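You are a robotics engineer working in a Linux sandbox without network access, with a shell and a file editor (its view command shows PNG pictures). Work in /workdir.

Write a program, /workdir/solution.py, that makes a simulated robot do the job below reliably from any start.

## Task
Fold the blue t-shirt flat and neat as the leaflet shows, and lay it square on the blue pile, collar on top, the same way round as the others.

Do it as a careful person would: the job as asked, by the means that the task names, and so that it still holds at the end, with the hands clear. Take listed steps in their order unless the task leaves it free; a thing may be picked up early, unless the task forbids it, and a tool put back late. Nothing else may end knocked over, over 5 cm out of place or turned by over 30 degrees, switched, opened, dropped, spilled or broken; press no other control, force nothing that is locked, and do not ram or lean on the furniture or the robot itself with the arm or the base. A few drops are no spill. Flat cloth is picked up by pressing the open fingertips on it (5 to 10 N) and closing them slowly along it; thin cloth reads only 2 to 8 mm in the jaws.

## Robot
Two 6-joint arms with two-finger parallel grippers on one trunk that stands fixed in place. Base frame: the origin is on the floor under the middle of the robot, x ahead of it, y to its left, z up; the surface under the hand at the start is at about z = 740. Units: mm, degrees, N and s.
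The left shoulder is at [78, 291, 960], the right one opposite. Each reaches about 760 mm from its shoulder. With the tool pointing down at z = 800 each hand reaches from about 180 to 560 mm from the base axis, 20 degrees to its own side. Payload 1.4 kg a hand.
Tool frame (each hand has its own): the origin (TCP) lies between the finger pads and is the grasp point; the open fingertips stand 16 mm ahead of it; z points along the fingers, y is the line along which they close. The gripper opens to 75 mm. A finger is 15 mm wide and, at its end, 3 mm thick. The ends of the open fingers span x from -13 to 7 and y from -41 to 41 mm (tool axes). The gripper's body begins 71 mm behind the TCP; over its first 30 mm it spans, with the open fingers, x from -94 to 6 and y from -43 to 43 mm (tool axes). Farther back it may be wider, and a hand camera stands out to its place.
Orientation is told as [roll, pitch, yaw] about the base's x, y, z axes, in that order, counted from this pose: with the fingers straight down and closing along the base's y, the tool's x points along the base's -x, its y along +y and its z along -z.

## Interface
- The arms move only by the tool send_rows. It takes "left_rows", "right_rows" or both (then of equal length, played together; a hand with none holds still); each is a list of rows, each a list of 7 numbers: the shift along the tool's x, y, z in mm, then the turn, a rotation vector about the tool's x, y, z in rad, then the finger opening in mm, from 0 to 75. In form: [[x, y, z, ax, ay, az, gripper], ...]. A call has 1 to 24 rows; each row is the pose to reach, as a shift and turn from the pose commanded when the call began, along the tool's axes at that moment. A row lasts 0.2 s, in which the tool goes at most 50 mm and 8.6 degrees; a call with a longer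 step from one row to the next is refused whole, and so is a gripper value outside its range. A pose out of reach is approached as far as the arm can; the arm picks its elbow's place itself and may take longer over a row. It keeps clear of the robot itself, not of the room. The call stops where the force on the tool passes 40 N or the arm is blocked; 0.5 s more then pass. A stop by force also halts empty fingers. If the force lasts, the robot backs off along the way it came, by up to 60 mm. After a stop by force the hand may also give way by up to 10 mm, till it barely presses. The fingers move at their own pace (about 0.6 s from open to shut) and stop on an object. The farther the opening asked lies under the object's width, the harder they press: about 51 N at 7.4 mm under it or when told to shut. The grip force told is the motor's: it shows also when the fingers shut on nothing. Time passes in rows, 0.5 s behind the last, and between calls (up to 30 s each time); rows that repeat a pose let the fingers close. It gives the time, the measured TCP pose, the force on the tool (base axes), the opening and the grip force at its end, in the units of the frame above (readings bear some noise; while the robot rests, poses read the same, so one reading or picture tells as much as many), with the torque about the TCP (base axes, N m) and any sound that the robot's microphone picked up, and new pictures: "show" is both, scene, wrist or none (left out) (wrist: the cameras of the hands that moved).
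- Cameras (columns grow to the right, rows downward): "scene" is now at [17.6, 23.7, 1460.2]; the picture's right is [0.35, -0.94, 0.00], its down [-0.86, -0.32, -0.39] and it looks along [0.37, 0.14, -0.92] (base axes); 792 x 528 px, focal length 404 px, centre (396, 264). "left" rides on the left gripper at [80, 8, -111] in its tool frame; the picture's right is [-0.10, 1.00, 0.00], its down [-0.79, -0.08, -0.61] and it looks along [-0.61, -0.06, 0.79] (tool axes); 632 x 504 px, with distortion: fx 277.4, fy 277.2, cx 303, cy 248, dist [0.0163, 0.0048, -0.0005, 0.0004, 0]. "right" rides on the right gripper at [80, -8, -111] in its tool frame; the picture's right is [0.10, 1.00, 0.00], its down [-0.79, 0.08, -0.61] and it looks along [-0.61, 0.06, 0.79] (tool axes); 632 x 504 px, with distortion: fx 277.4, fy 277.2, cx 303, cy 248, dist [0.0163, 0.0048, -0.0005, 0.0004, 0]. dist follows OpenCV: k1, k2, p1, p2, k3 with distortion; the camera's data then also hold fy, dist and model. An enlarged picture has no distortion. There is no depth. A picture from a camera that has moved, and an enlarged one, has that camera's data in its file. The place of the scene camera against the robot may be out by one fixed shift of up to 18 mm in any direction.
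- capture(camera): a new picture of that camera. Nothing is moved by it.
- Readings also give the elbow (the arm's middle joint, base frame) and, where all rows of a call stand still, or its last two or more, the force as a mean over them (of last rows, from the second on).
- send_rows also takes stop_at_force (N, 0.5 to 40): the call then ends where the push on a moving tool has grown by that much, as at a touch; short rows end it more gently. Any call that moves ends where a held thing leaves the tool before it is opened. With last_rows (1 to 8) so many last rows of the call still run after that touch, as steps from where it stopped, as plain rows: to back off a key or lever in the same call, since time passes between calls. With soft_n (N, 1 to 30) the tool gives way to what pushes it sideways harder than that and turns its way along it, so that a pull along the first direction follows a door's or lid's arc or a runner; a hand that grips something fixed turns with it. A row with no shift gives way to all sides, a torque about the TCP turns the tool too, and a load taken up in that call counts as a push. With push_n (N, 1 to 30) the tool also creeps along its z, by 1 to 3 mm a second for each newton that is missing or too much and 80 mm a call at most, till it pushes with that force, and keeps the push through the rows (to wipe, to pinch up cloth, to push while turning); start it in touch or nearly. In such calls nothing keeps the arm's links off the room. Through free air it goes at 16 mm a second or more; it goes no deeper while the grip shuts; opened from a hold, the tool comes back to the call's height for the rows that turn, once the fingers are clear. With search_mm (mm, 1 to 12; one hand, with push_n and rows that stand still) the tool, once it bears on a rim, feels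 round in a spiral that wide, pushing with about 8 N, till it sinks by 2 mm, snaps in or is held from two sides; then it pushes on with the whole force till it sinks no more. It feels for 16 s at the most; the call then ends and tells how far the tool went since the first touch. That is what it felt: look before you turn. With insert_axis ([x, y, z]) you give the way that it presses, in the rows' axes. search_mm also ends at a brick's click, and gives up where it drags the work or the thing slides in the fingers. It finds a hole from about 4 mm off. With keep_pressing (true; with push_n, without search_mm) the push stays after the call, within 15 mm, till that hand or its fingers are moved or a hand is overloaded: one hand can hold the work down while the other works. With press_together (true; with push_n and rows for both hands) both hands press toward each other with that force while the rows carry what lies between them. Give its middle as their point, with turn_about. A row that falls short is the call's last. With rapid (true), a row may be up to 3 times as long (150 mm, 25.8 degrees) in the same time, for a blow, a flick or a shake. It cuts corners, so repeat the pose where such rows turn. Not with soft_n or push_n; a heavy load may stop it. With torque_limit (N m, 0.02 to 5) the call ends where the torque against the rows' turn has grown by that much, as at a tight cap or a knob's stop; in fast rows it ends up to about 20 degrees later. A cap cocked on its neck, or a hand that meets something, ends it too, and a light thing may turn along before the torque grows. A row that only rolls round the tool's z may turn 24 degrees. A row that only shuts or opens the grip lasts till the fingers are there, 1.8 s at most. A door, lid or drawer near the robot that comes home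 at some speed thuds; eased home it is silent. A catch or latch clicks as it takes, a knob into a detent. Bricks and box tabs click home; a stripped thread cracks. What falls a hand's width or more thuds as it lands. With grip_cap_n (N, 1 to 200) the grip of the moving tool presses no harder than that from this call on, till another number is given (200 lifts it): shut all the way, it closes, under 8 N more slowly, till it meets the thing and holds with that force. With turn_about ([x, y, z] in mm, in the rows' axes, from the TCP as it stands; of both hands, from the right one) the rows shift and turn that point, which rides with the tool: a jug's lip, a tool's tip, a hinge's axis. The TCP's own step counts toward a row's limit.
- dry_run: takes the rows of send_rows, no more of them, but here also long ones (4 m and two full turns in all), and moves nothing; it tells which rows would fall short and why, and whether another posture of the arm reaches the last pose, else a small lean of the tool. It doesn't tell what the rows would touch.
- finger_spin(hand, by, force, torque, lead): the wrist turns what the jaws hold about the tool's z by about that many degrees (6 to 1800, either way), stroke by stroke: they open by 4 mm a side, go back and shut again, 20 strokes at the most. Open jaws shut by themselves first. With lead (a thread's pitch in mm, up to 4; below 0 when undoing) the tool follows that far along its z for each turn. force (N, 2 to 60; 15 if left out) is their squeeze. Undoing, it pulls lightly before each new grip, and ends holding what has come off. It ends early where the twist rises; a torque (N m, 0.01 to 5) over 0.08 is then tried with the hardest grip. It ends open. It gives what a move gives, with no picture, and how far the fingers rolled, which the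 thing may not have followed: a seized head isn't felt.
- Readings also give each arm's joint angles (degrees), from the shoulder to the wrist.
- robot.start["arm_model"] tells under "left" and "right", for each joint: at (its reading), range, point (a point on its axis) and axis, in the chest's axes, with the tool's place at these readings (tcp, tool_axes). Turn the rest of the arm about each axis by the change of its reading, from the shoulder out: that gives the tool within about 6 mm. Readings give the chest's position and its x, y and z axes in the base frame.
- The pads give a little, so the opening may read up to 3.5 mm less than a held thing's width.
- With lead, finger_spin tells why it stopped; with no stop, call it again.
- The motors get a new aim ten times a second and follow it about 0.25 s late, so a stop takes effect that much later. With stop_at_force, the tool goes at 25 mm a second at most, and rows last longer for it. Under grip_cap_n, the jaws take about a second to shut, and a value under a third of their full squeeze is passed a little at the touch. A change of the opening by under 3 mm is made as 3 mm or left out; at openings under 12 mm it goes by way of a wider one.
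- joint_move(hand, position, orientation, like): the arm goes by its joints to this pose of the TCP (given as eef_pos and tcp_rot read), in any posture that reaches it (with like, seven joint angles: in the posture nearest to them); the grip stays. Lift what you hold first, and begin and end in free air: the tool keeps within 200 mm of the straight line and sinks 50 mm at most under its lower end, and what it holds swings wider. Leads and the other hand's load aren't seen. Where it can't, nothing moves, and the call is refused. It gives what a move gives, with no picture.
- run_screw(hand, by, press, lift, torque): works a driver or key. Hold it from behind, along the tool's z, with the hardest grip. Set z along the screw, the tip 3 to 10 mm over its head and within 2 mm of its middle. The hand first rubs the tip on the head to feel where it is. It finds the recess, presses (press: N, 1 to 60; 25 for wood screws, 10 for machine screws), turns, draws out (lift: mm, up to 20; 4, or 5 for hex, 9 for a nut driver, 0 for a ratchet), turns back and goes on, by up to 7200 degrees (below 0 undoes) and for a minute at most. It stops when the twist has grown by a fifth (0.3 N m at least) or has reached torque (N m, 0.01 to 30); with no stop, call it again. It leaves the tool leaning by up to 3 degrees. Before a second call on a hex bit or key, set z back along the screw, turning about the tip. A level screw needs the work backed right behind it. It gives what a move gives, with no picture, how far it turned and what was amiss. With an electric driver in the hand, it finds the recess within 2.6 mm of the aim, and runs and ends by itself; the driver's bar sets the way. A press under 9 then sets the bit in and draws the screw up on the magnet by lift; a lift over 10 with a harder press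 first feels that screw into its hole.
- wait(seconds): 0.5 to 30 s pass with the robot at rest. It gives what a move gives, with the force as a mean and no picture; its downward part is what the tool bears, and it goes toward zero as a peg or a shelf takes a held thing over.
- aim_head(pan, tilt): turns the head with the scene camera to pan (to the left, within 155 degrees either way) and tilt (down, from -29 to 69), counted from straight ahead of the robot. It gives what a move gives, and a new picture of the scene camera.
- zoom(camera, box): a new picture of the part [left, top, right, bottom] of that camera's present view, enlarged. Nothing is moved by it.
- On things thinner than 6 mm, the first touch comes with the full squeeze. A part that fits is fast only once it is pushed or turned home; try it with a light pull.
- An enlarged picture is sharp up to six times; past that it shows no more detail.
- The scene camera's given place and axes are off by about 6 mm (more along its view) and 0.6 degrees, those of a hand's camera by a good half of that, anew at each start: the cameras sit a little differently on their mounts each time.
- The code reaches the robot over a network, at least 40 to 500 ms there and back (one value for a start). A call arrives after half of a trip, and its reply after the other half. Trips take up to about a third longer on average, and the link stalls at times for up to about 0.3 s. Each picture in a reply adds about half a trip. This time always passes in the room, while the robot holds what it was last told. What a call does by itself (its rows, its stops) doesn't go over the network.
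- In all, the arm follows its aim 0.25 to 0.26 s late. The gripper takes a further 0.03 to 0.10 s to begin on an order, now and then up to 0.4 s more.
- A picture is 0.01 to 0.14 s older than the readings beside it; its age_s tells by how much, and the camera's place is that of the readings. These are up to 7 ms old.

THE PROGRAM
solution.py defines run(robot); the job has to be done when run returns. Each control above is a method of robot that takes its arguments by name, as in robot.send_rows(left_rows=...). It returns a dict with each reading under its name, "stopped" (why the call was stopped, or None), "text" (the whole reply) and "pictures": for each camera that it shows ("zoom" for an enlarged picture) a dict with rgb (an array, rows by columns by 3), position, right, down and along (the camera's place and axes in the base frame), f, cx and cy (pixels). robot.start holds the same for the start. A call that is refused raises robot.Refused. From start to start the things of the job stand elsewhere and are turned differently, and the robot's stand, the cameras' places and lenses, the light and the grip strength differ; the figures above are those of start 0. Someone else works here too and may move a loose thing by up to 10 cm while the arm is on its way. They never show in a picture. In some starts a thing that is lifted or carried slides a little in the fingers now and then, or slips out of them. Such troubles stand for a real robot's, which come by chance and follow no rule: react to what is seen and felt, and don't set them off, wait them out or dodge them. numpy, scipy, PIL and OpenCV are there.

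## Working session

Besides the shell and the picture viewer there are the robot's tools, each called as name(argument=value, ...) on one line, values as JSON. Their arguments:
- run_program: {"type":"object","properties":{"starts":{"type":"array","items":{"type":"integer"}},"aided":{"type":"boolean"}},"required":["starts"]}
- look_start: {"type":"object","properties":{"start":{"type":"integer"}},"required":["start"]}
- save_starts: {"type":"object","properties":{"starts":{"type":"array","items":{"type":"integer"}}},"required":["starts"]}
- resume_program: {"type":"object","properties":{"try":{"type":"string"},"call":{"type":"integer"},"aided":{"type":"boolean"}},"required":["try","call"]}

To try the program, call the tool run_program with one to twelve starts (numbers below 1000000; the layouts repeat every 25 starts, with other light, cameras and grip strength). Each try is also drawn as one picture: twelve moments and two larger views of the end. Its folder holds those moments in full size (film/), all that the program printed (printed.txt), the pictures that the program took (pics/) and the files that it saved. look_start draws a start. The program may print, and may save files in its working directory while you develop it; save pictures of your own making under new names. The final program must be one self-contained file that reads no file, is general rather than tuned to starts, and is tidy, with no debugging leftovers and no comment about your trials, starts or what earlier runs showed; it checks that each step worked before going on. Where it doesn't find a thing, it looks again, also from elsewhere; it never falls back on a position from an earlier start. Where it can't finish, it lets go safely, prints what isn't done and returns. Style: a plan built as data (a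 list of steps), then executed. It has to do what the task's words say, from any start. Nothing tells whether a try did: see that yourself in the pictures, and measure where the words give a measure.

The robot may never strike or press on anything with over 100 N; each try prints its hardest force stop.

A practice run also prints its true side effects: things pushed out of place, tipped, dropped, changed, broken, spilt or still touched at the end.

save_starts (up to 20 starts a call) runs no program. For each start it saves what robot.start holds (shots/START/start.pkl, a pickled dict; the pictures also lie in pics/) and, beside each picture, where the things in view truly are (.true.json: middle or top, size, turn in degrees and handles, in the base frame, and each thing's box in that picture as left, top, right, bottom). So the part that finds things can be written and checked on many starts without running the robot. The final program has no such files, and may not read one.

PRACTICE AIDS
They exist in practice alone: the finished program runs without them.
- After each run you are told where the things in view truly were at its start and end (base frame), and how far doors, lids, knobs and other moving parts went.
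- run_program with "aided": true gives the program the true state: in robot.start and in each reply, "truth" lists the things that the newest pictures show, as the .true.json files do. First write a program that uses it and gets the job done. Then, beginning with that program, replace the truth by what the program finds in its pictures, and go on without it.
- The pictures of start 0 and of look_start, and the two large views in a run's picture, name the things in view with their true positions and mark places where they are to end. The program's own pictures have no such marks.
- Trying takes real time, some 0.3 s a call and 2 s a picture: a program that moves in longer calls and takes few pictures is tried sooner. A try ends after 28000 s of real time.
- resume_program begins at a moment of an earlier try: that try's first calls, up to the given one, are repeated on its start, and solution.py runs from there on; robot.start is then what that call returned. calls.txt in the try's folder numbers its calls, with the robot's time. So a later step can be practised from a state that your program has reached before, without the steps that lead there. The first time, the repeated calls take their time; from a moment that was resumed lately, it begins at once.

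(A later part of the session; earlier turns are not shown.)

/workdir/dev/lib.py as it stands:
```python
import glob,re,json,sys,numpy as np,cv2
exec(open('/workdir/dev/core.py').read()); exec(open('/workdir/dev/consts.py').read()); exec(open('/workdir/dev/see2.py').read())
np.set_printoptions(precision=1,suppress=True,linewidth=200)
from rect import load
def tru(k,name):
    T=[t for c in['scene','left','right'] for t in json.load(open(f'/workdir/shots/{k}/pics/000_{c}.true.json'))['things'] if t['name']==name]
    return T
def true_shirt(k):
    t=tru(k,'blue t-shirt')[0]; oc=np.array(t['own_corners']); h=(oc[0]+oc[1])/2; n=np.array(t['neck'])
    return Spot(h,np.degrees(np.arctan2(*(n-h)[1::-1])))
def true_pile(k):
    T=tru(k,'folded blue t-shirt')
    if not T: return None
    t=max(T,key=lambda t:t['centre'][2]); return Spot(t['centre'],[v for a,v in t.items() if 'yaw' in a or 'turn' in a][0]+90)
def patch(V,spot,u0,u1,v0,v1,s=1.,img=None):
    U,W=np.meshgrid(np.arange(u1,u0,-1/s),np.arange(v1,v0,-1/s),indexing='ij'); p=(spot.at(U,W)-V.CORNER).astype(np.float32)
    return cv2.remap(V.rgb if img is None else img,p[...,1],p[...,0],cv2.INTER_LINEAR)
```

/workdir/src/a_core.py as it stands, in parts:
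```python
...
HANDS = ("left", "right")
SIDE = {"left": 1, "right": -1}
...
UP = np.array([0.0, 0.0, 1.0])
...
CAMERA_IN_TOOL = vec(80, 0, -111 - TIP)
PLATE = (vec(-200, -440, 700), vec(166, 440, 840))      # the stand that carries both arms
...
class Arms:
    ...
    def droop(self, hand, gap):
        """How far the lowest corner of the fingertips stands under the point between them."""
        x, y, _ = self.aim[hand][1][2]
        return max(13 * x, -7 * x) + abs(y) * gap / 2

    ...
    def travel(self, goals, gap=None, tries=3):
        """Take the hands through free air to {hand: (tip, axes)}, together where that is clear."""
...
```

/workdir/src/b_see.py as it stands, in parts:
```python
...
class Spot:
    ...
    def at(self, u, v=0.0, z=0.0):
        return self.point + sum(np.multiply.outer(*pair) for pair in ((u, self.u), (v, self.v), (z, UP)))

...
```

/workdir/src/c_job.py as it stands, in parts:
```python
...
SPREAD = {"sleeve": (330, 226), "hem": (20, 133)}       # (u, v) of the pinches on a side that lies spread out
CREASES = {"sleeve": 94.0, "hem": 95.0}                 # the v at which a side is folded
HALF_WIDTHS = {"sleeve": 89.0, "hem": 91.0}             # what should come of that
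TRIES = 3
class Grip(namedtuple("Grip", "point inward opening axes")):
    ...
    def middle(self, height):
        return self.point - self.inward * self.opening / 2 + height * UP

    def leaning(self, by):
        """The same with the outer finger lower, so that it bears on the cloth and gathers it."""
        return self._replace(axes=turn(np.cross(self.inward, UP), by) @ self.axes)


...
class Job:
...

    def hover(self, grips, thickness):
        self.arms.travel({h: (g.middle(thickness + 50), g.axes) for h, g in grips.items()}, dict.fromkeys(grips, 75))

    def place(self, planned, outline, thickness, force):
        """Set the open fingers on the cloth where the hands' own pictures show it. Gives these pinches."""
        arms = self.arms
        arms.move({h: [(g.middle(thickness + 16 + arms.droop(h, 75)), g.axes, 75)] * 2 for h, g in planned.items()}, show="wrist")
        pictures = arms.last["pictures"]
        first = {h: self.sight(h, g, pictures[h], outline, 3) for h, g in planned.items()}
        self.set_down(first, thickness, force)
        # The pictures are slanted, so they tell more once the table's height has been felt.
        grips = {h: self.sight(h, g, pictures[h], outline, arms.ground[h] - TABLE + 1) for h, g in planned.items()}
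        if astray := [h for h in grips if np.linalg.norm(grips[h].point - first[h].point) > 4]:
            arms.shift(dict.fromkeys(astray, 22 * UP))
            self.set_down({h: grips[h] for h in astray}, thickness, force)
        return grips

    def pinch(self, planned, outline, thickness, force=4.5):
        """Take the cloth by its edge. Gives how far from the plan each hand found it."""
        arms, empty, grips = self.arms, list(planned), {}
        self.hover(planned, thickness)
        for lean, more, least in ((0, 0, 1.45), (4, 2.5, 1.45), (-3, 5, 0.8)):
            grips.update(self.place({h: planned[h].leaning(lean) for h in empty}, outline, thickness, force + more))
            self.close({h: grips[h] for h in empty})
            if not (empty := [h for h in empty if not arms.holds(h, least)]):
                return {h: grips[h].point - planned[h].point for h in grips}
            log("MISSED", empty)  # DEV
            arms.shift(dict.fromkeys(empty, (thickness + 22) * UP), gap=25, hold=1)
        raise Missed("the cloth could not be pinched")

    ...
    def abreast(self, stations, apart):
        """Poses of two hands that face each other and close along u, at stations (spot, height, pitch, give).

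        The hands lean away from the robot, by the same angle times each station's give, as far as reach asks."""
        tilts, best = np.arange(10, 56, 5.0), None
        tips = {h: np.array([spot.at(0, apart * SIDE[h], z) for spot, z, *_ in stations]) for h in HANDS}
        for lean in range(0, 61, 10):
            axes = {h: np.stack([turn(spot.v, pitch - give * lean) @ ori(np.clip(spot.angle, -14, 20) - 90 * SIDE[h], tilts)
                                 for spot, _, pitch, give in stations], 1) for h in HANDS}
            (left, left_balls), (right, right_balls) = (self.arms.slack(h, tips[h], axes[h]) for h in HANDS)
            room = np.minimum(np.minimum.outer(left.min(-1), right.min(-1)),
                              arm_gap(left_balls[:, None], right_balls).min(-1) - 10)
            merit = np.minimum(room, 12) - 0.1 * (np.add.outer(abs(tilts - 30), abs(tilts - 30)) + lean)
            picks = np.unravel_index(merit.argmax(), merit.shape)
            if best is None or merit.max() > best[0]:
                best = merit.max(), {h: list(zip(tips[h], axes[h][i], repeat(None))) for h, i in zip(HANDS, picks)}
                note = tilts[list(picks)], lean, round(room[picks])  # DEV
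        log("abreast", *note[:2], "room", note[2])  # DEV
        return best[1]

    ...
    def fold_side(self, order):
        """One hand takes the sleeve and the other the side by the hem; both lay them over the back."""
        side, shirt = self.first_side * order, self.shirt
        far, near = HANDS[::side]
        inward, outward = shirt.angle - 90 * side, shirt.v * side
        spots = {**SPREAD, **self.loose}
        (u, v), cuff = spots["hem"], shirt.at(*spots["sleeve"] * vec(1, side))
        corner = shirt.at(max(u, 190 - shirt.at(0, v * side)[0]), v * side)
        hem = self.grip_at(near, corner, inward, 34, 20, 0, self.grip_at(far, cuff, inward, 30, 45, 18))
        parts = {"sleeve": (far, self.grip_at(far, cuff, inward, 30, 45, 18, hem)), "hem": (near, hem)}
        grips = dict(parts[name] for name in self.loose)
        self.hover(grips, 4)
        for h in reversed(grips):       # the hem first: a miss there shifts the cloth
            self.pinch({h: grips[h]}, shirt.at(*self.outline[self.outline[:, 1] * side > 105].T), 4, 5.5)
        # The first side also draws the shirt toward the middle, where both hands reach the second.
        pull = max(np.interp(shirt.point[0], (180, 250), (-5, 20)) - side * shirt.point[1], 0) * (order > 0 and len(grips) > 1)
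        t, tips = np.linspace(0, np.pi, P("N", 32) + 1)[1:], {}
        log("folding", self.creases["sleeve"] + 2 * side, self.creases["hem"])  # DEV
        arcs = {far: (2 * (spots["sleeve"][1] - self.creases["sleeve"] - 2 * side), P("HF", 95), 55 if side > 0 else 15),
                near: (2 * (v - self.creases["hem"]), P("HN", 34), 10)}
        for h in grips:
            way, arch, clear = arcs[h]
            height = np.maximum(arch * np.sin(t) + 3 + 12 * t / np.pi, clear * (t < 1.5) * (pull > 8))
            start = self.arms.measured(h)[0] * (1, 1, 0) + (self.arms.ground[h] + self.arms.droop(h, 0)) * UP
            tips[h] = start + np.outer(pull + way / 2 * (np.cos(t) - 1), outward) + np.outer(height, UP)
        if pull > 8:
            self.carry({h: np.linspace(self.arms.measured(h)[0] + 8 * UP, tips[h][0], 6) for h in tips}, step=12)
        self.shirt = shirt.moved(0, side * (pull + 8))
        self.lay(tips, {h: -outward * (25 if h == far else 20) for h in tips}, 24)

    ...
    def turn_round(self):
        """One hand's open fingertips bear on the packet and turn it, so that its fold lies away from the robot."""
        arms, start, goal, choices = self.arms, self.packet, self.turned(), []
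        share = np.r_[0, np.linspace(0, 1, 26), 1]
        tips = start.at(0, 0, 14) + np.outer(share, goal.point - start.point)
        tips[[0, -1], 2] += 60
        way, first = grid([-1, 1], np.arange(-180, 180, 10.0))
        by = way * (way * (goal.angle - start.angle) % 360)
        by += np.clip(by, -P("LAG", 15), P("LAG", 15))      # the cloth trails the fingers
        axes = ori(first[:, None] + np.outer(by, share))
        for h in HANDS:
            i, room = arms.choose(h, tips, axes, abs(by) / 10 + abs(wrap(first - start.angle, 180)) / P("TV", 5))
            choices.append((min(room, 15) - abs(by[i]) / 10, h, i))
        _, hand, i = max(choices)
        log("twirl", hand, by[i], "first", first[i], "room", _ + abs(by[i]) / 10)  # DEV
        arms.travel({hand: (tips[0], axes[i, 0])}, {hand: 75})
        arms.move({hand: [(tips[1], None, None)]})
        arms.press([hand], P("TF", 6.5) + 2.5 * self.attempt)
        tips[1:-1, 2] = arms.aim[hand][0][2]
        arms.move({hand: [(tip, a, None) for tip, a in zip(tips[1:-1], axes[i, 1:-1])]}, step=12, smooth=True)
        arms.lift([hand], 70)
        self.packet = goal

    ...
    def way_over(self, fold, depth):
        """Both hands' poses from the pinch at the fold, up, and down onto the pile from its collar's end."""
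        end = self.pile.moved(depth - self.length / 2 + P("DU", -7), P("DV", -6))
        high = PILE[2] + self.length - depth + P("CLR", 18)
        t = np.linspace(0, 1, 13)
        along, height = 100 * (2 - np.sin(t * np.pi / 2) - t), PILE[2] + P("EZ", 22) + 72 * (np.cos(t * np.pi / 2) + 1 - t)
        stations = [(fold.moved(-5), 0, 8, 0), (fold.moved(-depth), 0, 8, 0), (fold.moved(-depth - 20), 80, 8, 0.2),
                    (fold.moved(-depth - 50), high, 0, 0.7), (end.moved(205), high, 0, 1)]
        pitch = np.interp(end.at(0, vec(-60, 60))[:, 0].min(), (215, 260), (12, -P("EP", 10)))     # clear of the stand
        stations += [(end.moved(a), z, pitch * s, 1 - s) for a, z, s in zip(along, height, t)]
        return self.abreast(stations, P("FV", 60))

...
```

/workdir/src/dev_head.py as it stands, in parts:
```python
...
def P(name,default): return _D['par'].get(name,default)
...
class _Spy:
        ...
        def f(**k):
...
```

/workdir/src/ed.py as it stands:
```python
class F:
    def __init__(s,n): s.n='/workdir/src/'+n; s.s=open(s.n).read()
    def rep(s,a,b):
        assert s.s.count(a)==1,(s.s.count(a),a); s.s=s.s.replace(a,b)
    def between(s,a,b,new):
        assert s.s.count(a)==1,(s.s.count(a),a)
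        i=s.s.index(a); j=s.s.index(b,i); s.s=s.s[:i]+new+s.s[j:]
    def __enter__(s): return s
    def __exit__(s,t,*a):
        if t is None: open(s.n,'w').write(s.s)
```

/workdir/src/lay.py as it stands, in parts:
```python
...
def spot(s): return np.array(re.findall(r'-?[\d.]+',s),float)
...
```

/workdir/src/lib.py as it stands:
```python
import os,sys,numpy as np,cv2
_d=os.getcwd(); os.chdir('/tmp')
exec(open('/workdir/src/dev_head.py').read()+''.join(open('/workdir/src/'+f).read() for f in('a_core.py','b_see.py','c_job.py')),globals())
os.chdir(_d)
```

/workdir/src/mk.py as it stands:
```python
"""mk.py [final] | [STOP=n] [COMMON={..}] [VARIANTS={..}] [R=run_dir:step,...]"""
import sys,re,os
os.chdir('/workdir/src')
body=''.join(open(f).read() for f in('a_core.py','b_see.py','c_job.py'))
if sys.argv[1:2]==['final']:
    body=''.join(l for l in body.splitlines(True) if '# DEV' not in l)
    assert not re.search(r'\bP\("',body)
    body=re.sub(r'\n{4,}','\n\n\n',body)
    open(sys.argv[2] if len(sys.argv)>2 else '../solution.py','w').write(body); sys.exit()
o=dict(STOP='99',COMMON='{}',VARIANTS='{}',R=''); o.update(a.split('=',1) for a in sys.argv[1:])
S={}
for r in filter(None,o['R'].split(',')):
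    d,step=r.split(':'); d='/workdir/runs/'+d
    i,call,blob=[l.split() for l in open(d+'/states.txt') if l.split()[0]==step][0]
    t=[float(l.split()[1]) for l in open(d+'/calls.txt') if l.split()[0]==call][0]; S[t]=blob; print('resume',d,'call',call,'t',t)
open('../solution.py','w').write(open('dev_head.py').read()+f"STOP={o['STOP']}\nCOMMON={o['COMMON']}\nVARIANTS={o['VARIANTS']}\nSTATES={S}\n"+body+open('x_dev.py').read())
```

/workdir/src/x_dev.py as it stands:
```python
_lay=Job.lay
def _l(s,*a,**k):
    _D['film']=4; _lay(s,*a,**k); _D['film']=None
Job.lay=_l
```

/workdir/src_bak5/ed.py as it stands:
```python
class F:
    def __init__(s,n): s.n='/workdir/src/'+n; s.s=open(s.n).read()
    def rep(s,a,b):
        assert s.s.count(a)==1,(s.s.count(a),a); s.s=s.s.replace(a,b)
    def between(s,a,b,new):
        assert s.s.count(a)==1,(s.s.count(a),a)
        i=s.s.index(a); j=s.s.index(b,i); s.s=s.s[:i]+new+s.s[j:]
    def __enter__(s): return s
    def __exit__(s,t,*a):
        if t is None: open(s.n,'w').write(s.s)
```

View /workdir/pics/m.png

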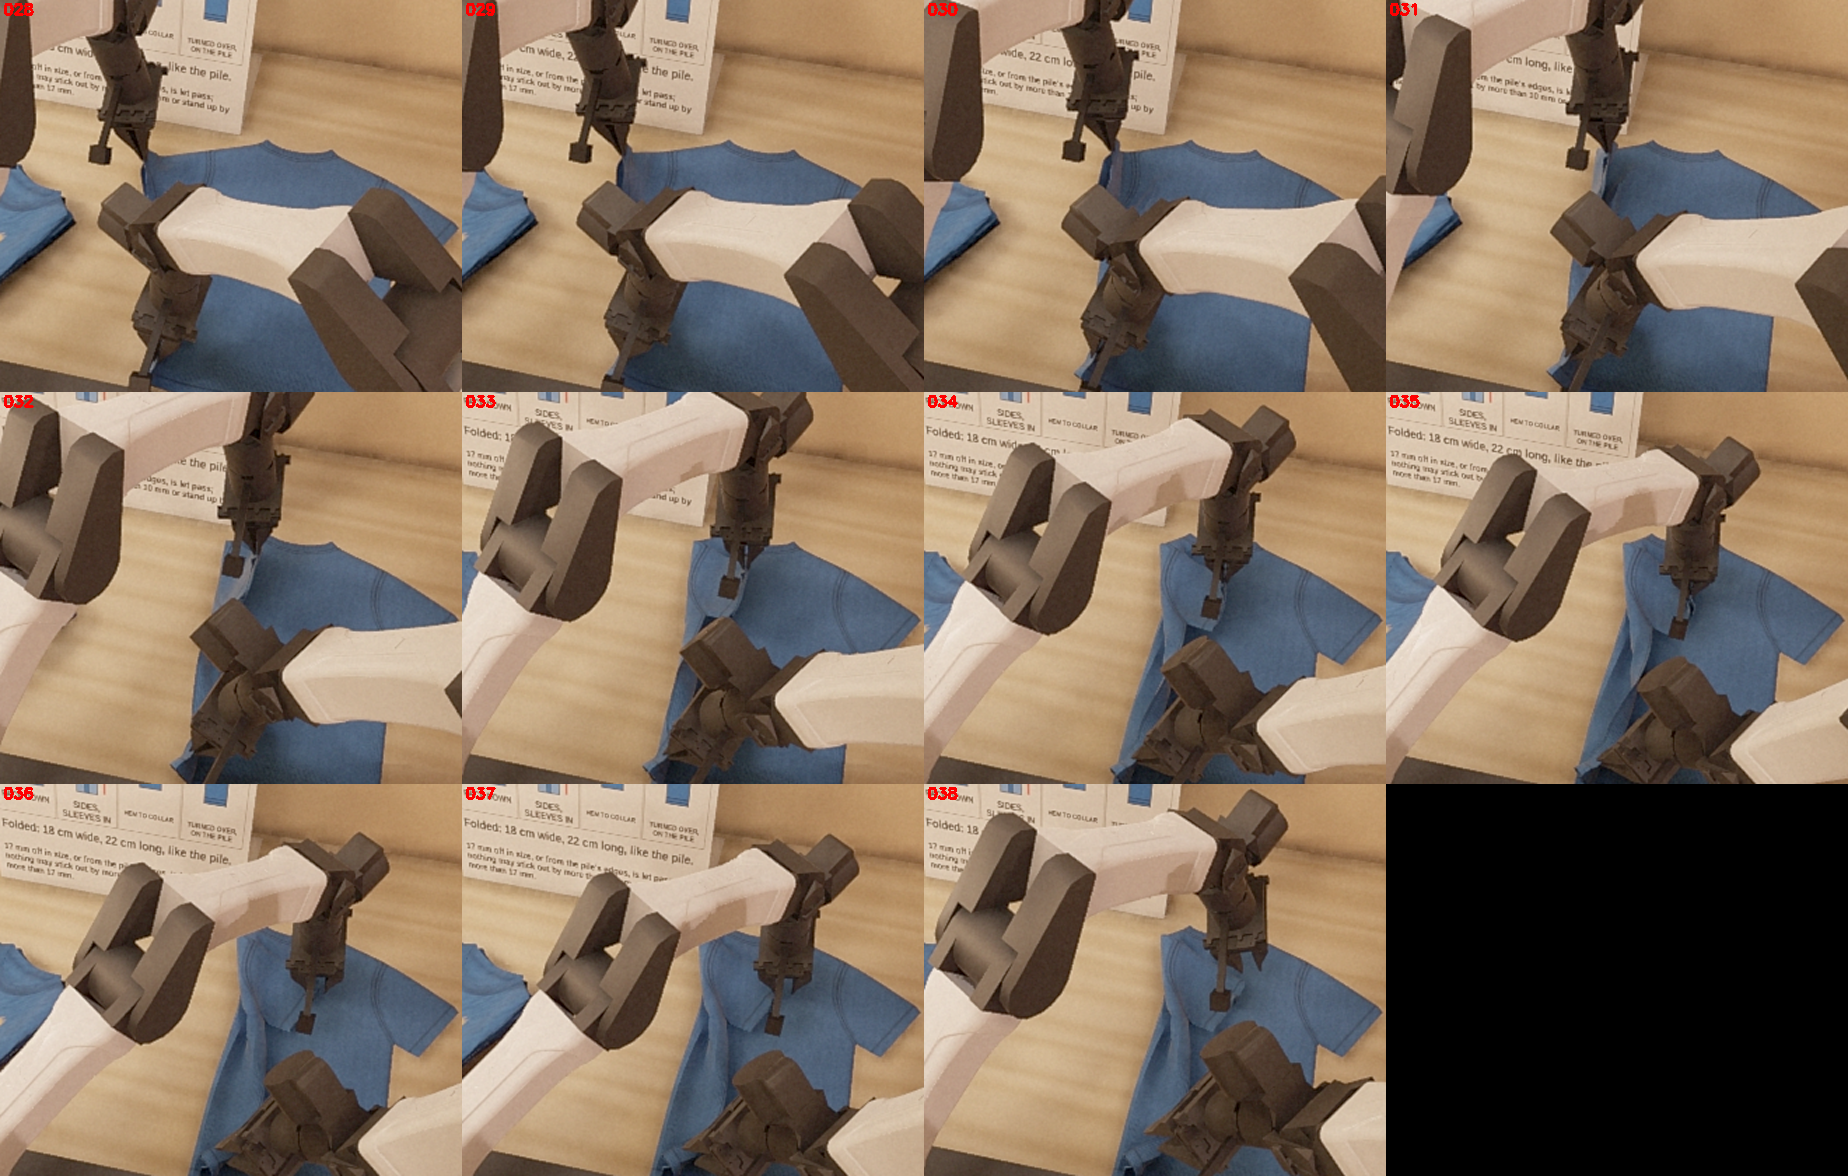

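```bash
cd /workdir/src; python3 ws2.py 043 "153:0,2;150:6,8;167:4,6" raw; python3 - <<'E'
import cv2,glob,numpy as np
a=cv2.imread('/workdir/pics/m.png')
fs=sorted(glob.glob('/workdir/runs/044_start153/pics/*_left.png'))[1:7]; gs=sorted(glob.glob('/workdir/runs/044_start153/pics/*_right.png'))[1:7]
r=[np.hstack([cv2.resize((255*(cv2.imread(f)/255.)**.7).astype(np.uint8),(250,200)) for f in x]) for x in (fs,gs)]
cv2.imwrite('/workdir/pics/m.png',np.vstack([a]+r))
E
```

```text
(no output)
```

View /workdir/pics/m.png

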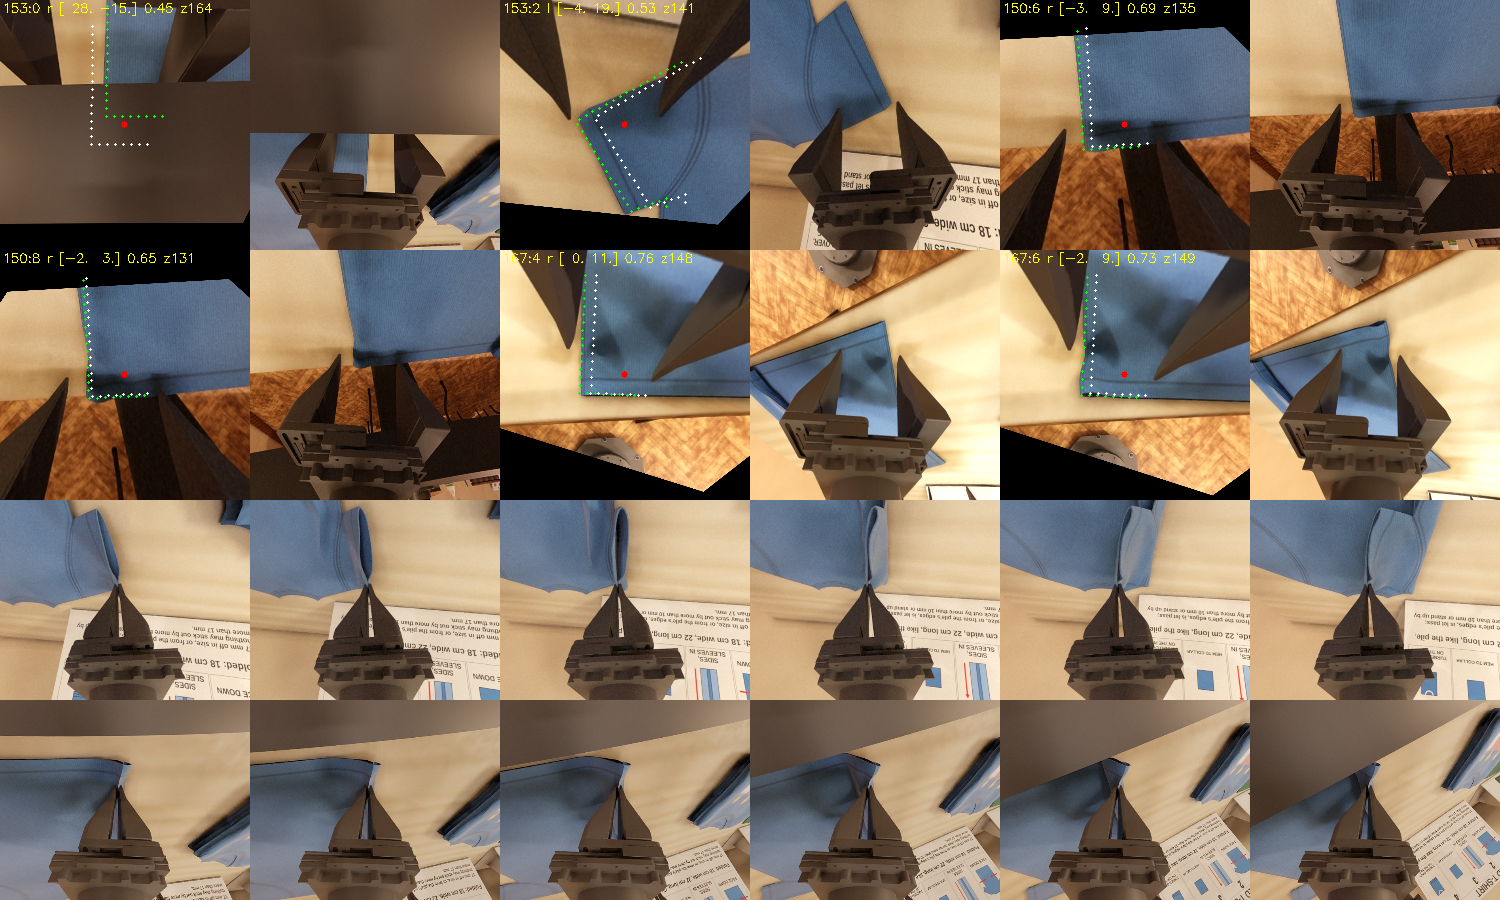

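```bash
cd /workdir/src; echo "" > x_dev.py; cat > e1.py <<'E'
from ed import F
with F('c_job.py') as f:
    f.rep('''np.outer(height, UP)
        if pull > 8:''','''np.outer(height, UP)
            tips[h] += np.outer(P("TN", 0) * np.sin(np.minimum(2 * t, np.pi / 2) + np.maximum(t - np.pi / 2, 0)) * (h == far), shirt.u)
        if pull > 8:''')
E
python3 e1.py; python3 mk.py STOP=2 "COMMON={'HF':125,'HN':48}"
```

```text
(no output)
```

run_program(starts=[153,128,119,120,145,104,163,158], aided=true)

```text
start 153: the program ran to its end; ended at 58 s after 34 calls; force stops 0; side effects: none; picture: runs/045_start153/film.png
truly, at the start (base frame, mm): blue t-shirt middle [428.0, 0.0, 742.0], its own corners (two of the hem, then the upper outer ends) [[197.0, -167.0, 742.0], [197.0, 166.0, 742.0], [543.0, 252.0, 743.0], [543.0, -252.0, 743.0]], the middle of its top edge [631.0, 0.0, 742.0], 100% lying open; folded blue t-shirt middle [373.0, 442.0, 771.0], turned -115.0 degrees; folded blue t-shirt middle [382.0, 446.0, 750.0], turned -117.0 degrees
truly, at the end (base frame, mm): blue t-shirt middle [421.0, -19.0, 744.0], its own corners (two of the hem, then the upper outer ends) [[195.0, -155.0, 742.0], [195.0, 25.0, 756.0], [519.0, -63.0, 758.0], [544.0, -231.0, 742.0]], the middle of its top edge [623.0, 25.0, 742.0], 77% lying open; red pillar candle middle [237.0, 620.0, 771.0], turned 90.0 degrees; candle socket middle [237.0, 705.0, 748.0], turned 90.0 degrees; folded blue t-shirt middle [373.0, 442.0, 771.0], turned -115.0 degrees; top frame middle [352.0, 660.0, 746.0], turned -90.0 degrees; folded blue t-shirt middle [382.0, 446.0, 750.0], turned -117.0 degrees; lantern base middle [357.0, 830.0, 752.0], turned -90.0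 degrees; lantern roof middle [497.0, 660.0, 772.0], turned -90.0 degrees
The shirt is folded and lies on the pile.

start 128: the program ran to its end; ended at 66 s after 43 calls; force stops 0; side effects: none; picture: runs/045_start128/film.png
truly, at the start (base frame, mm): blue t-shirt middle [428.0, 0.0, 742.0], its own corners (two of the hem, then the upper outer ends) [[197.0, -167.0, 742.0], [197.0, 166.0, 742.0], [543.0, 252.0, 743.0], [543.0, -252.0, 743.0]], the middle of its top edge [631.0, 0.0, 742.0], 100% lying open; folded blue t-shirt middle [373.0, 442.0, 771.0], turned -115.0 degrees; folded blue t-shirt middle [382.0, 446.0, 750.0], turned -117.0 degrees
truly, at the end (base frame, mm): blue t-shirt middle [415.0, -12.0, 744.0], its own corners (two of the hem, then the upper outer ends) [[184.0, -140.0, 742.0], [202.0, 72.0, 764.0], [526.0, -49.0, 757.0], [532.0, -227.0, 742.0]], the middle of its top edge [616.0, 27.0, 742.0], 77% lying open; red pillar candle middle [237.0, 620.0, 771.0], turned 90.0 degrees; candle socket middle [237.0, 705.0, 748.0], turned 90.0 degrees; folded blue t-shirt middle [373.0, 442.0, 771.0], turned -115.0 degrees; folded blue t-shirt middle [382.0, 446.0, 750.0], turned -117.0 degrees; top frame middle [352.0, 660.0, 746.0], turned -90.0 degrees; lantern base middle [357.0, 830.0, 752.0], turned -90.0 degrees; lantern roof middle [497.0, 660.0, 772.0], turned -90.0 degrees
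The shirt is folded and lies on the pile.

start 119: the program ran to its end; ended at 74 s after 48 calls; force stops 0; side effects: none; picture: runs/045_start119/film.png
truly, at the start (base frame, mm): blue t-shirt middle [410.0, -55.0, 742.0], its own corners (two of the hem, then the upper outer ends) [[176.0, -218.0, 742.0], [181.0, 115.0, 742.0], [529.0, 195.0, 743.0], [521.0, -309.0, 743.0]], the middle of its top edge [613.0, -58.0, 742.0], 100% lying open; folded blue t-shirt middle [327.0, 365.0, 771.0], turned -113.0 degrees; folded blue t-shirt middle [336.0, 370.0, 750.0], turned -116.0 degrees
truly, at the end (base frame, mm): blue t-shirt middle [388.0, -41.0, 744.0], its own corners (two of the hem, then the upper outer ends) [[170.0, -186.0, 742.0], [153.0, 21.0, 756.0], [474.0, -81.0, 760.0], [522.0, -246.0, 742.0]], the middle of its top edge [589.0, 11.0, 742.0], 77% lying open; red pillar candle middle [237.0, 570.0, 771.0], turned 90.0 degrees; candle socket middle [237.0, 655.0, 748.0], turned 90.0 degrees; folded blue t-shirt middle [327.0, 365.0, 771.0], turned -113.0 degrees; top frame middle [352.0, 610.0, 746.0], turned -90.0 degrees; folded blue t-shirt middle [336.0, 370.0, 750.0], turned -116.0 degrees; lantern base middle [357.0, 780.0, 752.0], turned -90.0 degrees; lantern roof middle [497.0, 610.0, 772.0], turned -90.0 degrees
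The shirt is folded and lies on the pile.

start 120: the program ran to its end; ended at 50 s after 28 calls; force stops 0; side effects: none; picture: runs/045_start120/film.png
truly, at the start (base frame, mm): blue t-shirt middle [412.0, -56.0, 742.0], its own corners (two of the hem, then the upper outer ends) [[179.0, -221.0, 742.0], [182.0, 112.0, 742.0], [529.0, 195.0, 743.0], [525.0, -309.0, 743.0]], the middle of its top edge [615.0, -58.0, 742.0], 100% lying open; folded blue t-shirt middle [367.0, 316.0, 771.0], turned -78.0 degrees; folded blue t-shirt middle [378.0, 328.0, 750.0], turned -81.0 degrees
truly, at the end (base frame, mm): blue t-shirt middle [403.0, -20.0, 745.0], its own corners (two of the hem, then the upper outer ends) [[174.0, -157.0, 742.0], [177.0, 57.0, 759.0], [500.0, -43.0, 754.0], [524.0, -238.0, 742.0]], the middle of its top edge [603.0, 17.0, 742.0], 78% lying open; red pillar candle middle [237.0, 570.0, 771.0], turned 90.0 degrees; candle socket middle [237.0, 655.0, 748.0], turned 90.0 degrees; top frame middle [352.0, 610.0, 746.0], turned -90.0 degrees; folded blue t-shirt middle [367.0, 316.0, 771.0], turned -78.0 degrees; folded blue t-shirt middle [378.0, 328.0, 750.0], turned -81.0 degrees; lantern base middle [357.0, 780.0, 752.0], turned -90.0 degrees; lantern roof middle [497.0, 610.0, 772.0], turned -90.0 degrees
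The shirt is folded and lies on the pile.

start 145: the program ran to its end; ended at 53 s after 29 calls; force stops 0; side effects: none; picture: runs/045_start145/film.png
truly, at the start (base frame, mm): blue t-shirt middle [412.0, -56.0, 742.0], its own corners (two of the hem, then the upper outer ends) [[179.0, -221.0, 742.0], [182.0, 112.0, 742.0], [529.0, 195.0, 743.0], [525.0, -309.0, 743.0]], the middle of its top edge [615.0, -58.0, 742.0], 100% lying open; folded blue t-shirt middle [367.0, 316.0, 771.0], turned -78.0 degrees; folded blue t-shirt middle [378.0, 328.0, 750.0], turned -81.0 degrees
truly, at the end (base frame, mm): blue t-shirt middle [396.0, -29.0, 744.0], its own corners (two of the hem, then the upper outer ends) [[160.0, -157.0, 742.0], [175.0, 37.0, 758.0], [511.0, -52.0, 755.0], [505.0, -254.0, 742.0]], the middle of its top edge [597.0, -3.0, 742.0], 80% lying open; red pillar candle middle [237.0, 570.0, 771.0], turned 90.0 degrees; candle socket middle [237.0, 655.0, 748.0], turned 90.0 degrees; top frame middle [352.0, 610.0, 746.0], turned -90.0 degrees; folded blue t-shirt middle [367.0, 316.0, 771.0], turned -78.0 degrees; folded blue t-shirt middle [378.0, 328.0, 750.0], turned -81.0 degrees; lantern base middle [357.0, 780.0, 752.0], turned -90.0 degrees; lantern roof middle [497.0, 610.0, 772.0], turned -90.0 degrees
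The shirt is folded and lies on the pile.

start 104: the program ran to its end; ended at 61 s after 28 calls; force stops 0; side effects: none; picture: runs/045_start104/film.png
truly, at the start (base frame, mm): blue t-shirt middle [447.0, -140.0, 742.0], its own corners (two of the hem, then the upper outer ends) [[214.0, -304.0, 742.0], [218.0, 29.0, 742.0], [565.0, 111.0, 743.0], [559.0, -394.0, 743.0]], the middle of its top edge [650.0, -143.0, 742.0], 100% lying open; folded blue t-shirt middle [464.0, 295.0, 771.0], turned -117.0 degrees; folded blue t-shirt middle [473.0, 299.0, 750.0], turned -120.0 degrees
truly, at the end (base frame, mm): blue t-shirt middle [447.0, -18.0, 744.0], its own corners (two of the hem, then the upper outer ends) [[221.0, -160.0, 742.0], [212.0, 53.0, 759.0], [557.0, -27.0, 753.0], [570.0, -234.0, 742.0]], the middle of its top edge [648.0, 21.0, 742.0], 79% lying open; red pillar candle middle [287.0, 520.0, 771.0], turned 90.0 degrees; candle socket middle [287.0, 605.0, 748.0], turned 90.0 degrees; top frame middle [402.0, 560.0, 746.0], turned -90.0 degrees; lantern base middle [407.0, 730.0, 752.0], turned -90.0 degrees; folded blue t-shirt middle [460.0, 304.0, 771.0], turned -114.0 degrees; folded blue t-shirt middle [472.0, 300.0, 750.0], turned -119.0 degrees
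The shirt is folded and lies on the pile.

start 163: the program ran to its end; ended at 58 s after 37 calls; force stops 0; side effects: none; picture: runs/045_start163/film.png
truly, at the start (base frame, mm): blue t-shirt middle [408.0, 23.0, 742.0], its own corners (two of the hem, then the upper outer ends) [[175.0, -142.0, 742.0], [178.0, 191.0, 742.0], [525.0, 274.0, 743.0], [521.0, -230.0, 743.0]], the middle of its top edge [611.0, 22.0, 742.0], 100% lying open; folded blue t-shirt middle [374.0, 436.0, 771.0], turned -101.0 degrees; folded blue t-shirt middle [383.0, 434.0, 750.0], turned -103.0 degrees; leaflet middle [732.0, 385.0, 873.0], turned -94.0 degrees
truly, at the end (base frame, mm): blue t-shirt middle [400.0, 37.0, 745.0], its own corners (two of the hem, then the upper outer ends) [[174.0, -57.0, 761.0], [175.0, 177.0, 742.0], [526.0, 252.0, 742.0], [495.0, 52.0, 757.0]], the middle of its top edge [601.0, -5.0, 742.0], 78% lying open; red pillar candle middle [237.0, 620.0, 771.0], turned 90.0 degrees; candle socket middle [237.0, 705.0, 748.0], turned 90.0 degrees; folded blue t-shirt middle [374.0, 436.0, 771.0], turned -101.0 degrees; folded blue t-shirt middle [383.0, 434.0, 750.0], turned -103.0 degrees; top frame middle [352.0, 660.0, 746.0], turned -90.0 degrees
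The shirt is folded and lies on the pile.

start 158: the program ran to its end; ended at 71 s after 45 calls; force stops 0; side effects: none; picture: runs/045_start158/film.png
truly, at the start (base frame, mm): blue t-shirt middle [528.0, 50.0, 742.0], its own corners (two of the hem, then the upper outer ends) [[297.0, -116.0, 742.0], [296.0, 217.0, 742.0], [643.0, 303.0, 743.0], [643.0, -202.0, 743.0]], the middle of its top edge [731.0, 50.0, 742.0], 100% lying open; folded blue t-shirt middle [528.0, 471.0, 771.0], turned -62.0 degrees; folded blue t-shirt middle [534.0, 476.0, 750.0], turned -65.0 degrees
truly, at the end (base frame, mm): blue t-shirt middle [527.0, 19.0, 744.0], its own corners (two of the hem, then the upper outer ends) [[302.0, -43.0, 755.0], [302.0, 159.0, 742.0], [650.0, 236.0, 742.0], [616.0, 56.0, 760.0]], the middle of its top edge [731.0, -19.0, 742.0], 79% lying open; red pillar candle middle [337.0, 670.0, 771.0], turned 90.0 degrees; candle socket middle [337.0, 755.0, 748.0], turned 90.0 degrees; top frame middle [452.0, 710.0, 746.0], turned -90.0 degrees
The shirt is folded and lies on the pile.
```

```bash
cd /workdir/src; python3 sd.py 045; python3 row.py 045 2:-1 260 0.8 4
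```

```text
l1 045/119 sag   0 e [94,89,83,78,70] near y86 off -15 t-15 s[-24,0] err [-4,7] g4.5 c[-15,0,-15] | far t5 s[-28,7] err [-1,4] g2.6 c[-30,15,15] MM
l1 045/153 sag   0 e [81,81,80,77,74] near y123 off -5 t-10 s[23,-15] err [1,9] g4.1 c[30,-15,-30] | far t5 s[-4,20] err [0,3] g2.6 c[0,-15,0] 
l1 045/104 sag   0 e [93,91,90,87,84] near y-15 off 0 t-10 s[3,15] err [-3,5] g3.4 c[30,0,-30] | far t15 s[7,4] err [-1,3] g2.7 c[0,-15,0] 
l1 045/145 sag   0 e [92,94,96,97,99] near y76 off -10 t-15 s[-3,0] err [-1,9] g4.2 c[30,-15,0] | far t5 s[-7,7] err [-2,4] g2.3 c[-15,-15,0] 
l1 045/128 sag   1 e [75,78,77,78,80] near y121 off -5 t-10 s[14,-17] err [-2,12] g3.2 c[15,-15,-30] | far t5 s[-6,17] err [-1,3] g2.3 c[0,-15,0] M
l1 045/120 sag   2 e [92,89,91,87,86] near y71 off -20 t-20 s[1,5] err [-2,8] g2.4 c[30,-15,-15] | far t15 s[-6,11] err [0,3] g2.9 c[-15,0,0] 
r1 045/158 sag   0 e [93,91,89,83,76] near y-83 off 0 t5 s[-8,9] err [1,-8] g3.5 c[-15,0,0] | far t30 s[-1,-12] err [6,-1] g2.0 c[30,0,0] M
r1 045/163 sag   0 e [93,90,90,84,78] near y-111 off 20 t-20 s[-6,-8] err [-2,-9] g3.3 c[-30,-30,-15] | far t15 s[-11,-6] err [2,-4] g3.0 c[15,0,0] 
```

View /workdir/pics/m.png

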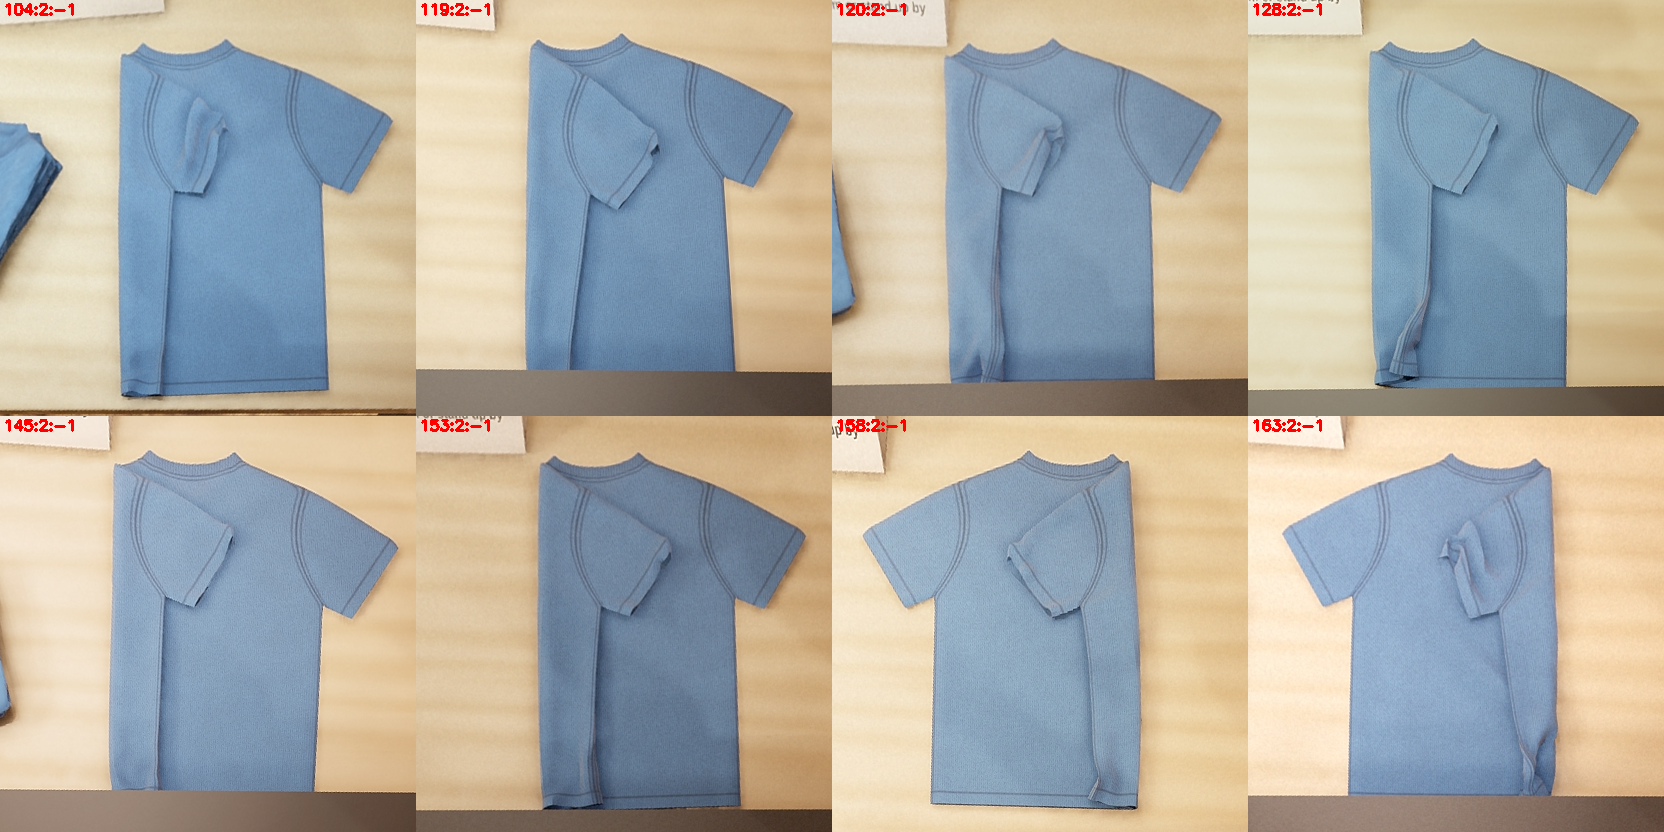

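```bash
cd /workdir/src; cat > e1.py <<'E'
from ed import F
with F('c_job.py') as f:
    f.rep('''            tips[h] += np.outer(P("TN", 0) * np.sin(np.minimum(2 * t, np.pi / 2) + np.maximum(t - np.pi / 2, 0)) * (h == far), shirt.u)
''','')
    f.rep('P("HF", 95)','P("HF", 118)'); f.rep('P("HN", 34)','P("HN", 46)')
    f.rep('{"sleeve": 94.0, "hem": 95.0}','{"sleeve": 96.0, "hem": 90.0}'); f.rep('{"sleeve": 89.0, "hem": 91.0}','{"sleeve": 88.0, "hem": 88.0}')
    f.rep('''        self.hover(grips, 4)
''','')
    f.between('    def hover(self','    def place(','')
    f.rep('''        self.hover(planned, thickness)
''','''        arms.travel({h: (g.lookout(thickness + 50), g.axes) for h, g in planned.items()}, dict.fromkeys(planned, 75))
''')
    f.rep('[(g.middle(thickness + 16 + arms.droop(h, 75)), g.axes, 75)] * 2','[(g.lookout(thickness + 16 + arms.droop(h, 75)), g.axes, 75)] * 2')
    f.rep('''    def leaning(self, by):''','''    def lookout(self, height):
        """Over the pinch, but so far ahead that the hand's camera sees past the robot's stand."""
        short = PLATE[1][0] + 22 - (self.middle(0) + self.axes @ CAMERA_IN_TOOL)[0]
        return self.middle(height) + (np.clip(short, 0, 30), 0, 0)

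    def leaning(self, by):''')
    f.rep('by += np.clip(by, -P("LAG", 15), P("LAG", 15)) ','by += 0.1 * by + 5 * way ')
    f.rep('P("DV", -6)','P("DV", -3)')
    f.rep('''        tips = {h: np.array([spot.at(0, apart * SIDE[h], z) for spot, z, *_ in stations]) for h in HANDS}''','''        tips = {h: np.array([spot.at(0, v * SIDE[h], z) for (spot, z, *_), v in zip(stations, apart)]) for h in HANDS}''')
    f.rep('self.abreast(stations, P("FV", 60))','self.abreast(stations, np.interp(range(len(stations)), (1, 4), (P("FV", 60), P("FV2", 63))))')
E
python3 e1.py; python3 mk.py; python3 fake.py; grep -h "travel lack" /tmp/fk/*/log.txt | sort | uniq -c
```

```text
0 t 16 cpu 0 {} {'2travel': -67.16}
1 t 16 cpu 0 {} {'2travel': -56.15}
2 t 16 cpu 0 {} {'2travel': -46.5}
3 t 16 cpu 0 {} {'2travel': -56.15}
4 t 17 cpu 0 {} {'2travel': -53.23}
5 t 16 cpu 0 {} {'2travel': -53.71}
6 t 16 cpu 0 {} {'2travel': -50.58}
7 t 16 cpu 0 {} {'2grip': -3.0, '2travel': -47.27}
8 t 16 cpu 0 {} {'2travel': -72.74}
9 t 16 cpu 0 {} {'2travel': -48.98}
10 t 17 cpu 0 {} {'2travel': -55.26}
11 t 16 cpu 0 {} {'2travel': -56.15}
12 t 17 cpu 0 {} {'2travel': -62.82}
13 t 16 cpu 0 {} {'2travel': -49.43}
14 t 17 cpu 0 {} {'2travel': -62.82}
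15 t 16 cpu 0 {} {'2travel': -65.46}
16 t 16 cpu 0 {} {'2travel': -56.15}
17 t 16 cpu 0 {} {'2travel': -65.05}
18 t 16 cpu 0 {} {'2travel': -70.02}
19 t 16 cpu 0 {} {'2travel': -38.87}
20 t 16 cpu 0 {} {'2travel': -58.86}
21 t 16 cpu 0 {} {'2travel': -56.15}
22 t 16 cpu 0 {} {'2travel': -63.42}
23 t 16 cpu 0 {} {'2travel': -41.88}
24 t 17 cpu 0 {} {'2travel': -54.65}
Could not fold the first side and sleeve in: no clear way for the arms.
Could not fold the first side and sleeve in: no clear way for the arms.
Could not fold the first side and sleeve in: no clear way for the arms.
Could not fold the first side and sleeve in: no clear way for the arms.
Could not fold the first side and sleeve in: no clear way for the arms.
Could not fold the first side and sleeve in: no clear way for the arms.
Could not fold the first side and sleeve in: no clear way for the arms.
Could not fold the first side and sleeve in: no clear way for the arms.
Could not fold the first side and sleeve in: no clear way for the arms.
Could not fold the first side and sleeve in: no clear way for the arms.
Could not fold the first side and sleeve in: no clear way for the arms.
Could not fold the first side and sleeve in: no clear way for the arms.
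Could not fold the first side and sleeve in: no clear way for the arms.
Could not fold the first side and sleeve in: no clear way for the arms.
Could not fold the first side and sleeve in: no clear way for the arms.
Could not fold the first side and sleeve in: no clear way for the arms.
Could not fold the first side and sleeve in: no clear way for the arms.
Could not fold the first side and sleeve in: no clear way for the arms.
Could not fold the first side and sleeve in: no clear way for the arms.
Could not fold the first side and sleeve in: no clear way for the arms.
Could not fold the first side and sleeve in: no clear way for the arms.
Could not fold the first side and sleeve in: no clear way for the arms.
Could not fold the first side and sleeve in: no clear way for the arms.
Could not fold the first side and sleeve in: no clear way for the arms.
Could not fold the first side and sleeve in: no clear way for the arms.
      1 travel lack 38.87 [('left', 'right')]
      1 travel lack 41.88 [('left', 'right')]
      1 travel lack 46.5 [('left', 'right')]
      1 travel lack 47.27 [('left', 'right')]
      1 travel lack 48.98 [('left', 'right')]
      1 travel lack 49.43 [('left', 'right')]
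      1 travel lack 50.58 [('left', 'right')]
      1 travel lack 53.23 [('left', 'right')]
      1 travel lack 53.71 [('left', 'right')]
      1 travel lack 54.65 [('left', 'right')]
      1 travel lack 55.26 [('left', 'right')]
      5 travel lack 56.15 [('left', 'right')]
      1 travel lack 58.86 [('left', 'right')]
      2 travel lack 62.82 [('left', 'right')]
      1 travel lack 63.42 [('left', 'right')]
      1 travel lack 65.05 [('left', 'right')]
      1 travel lack 65.46 [('left', 'right')]
      1 travel lack 67.16 [('left', 'right')]
      1 travel lack 70.02 [('left', 'right')]
      1 travel lack 72.74 [('left', 'right')]
```

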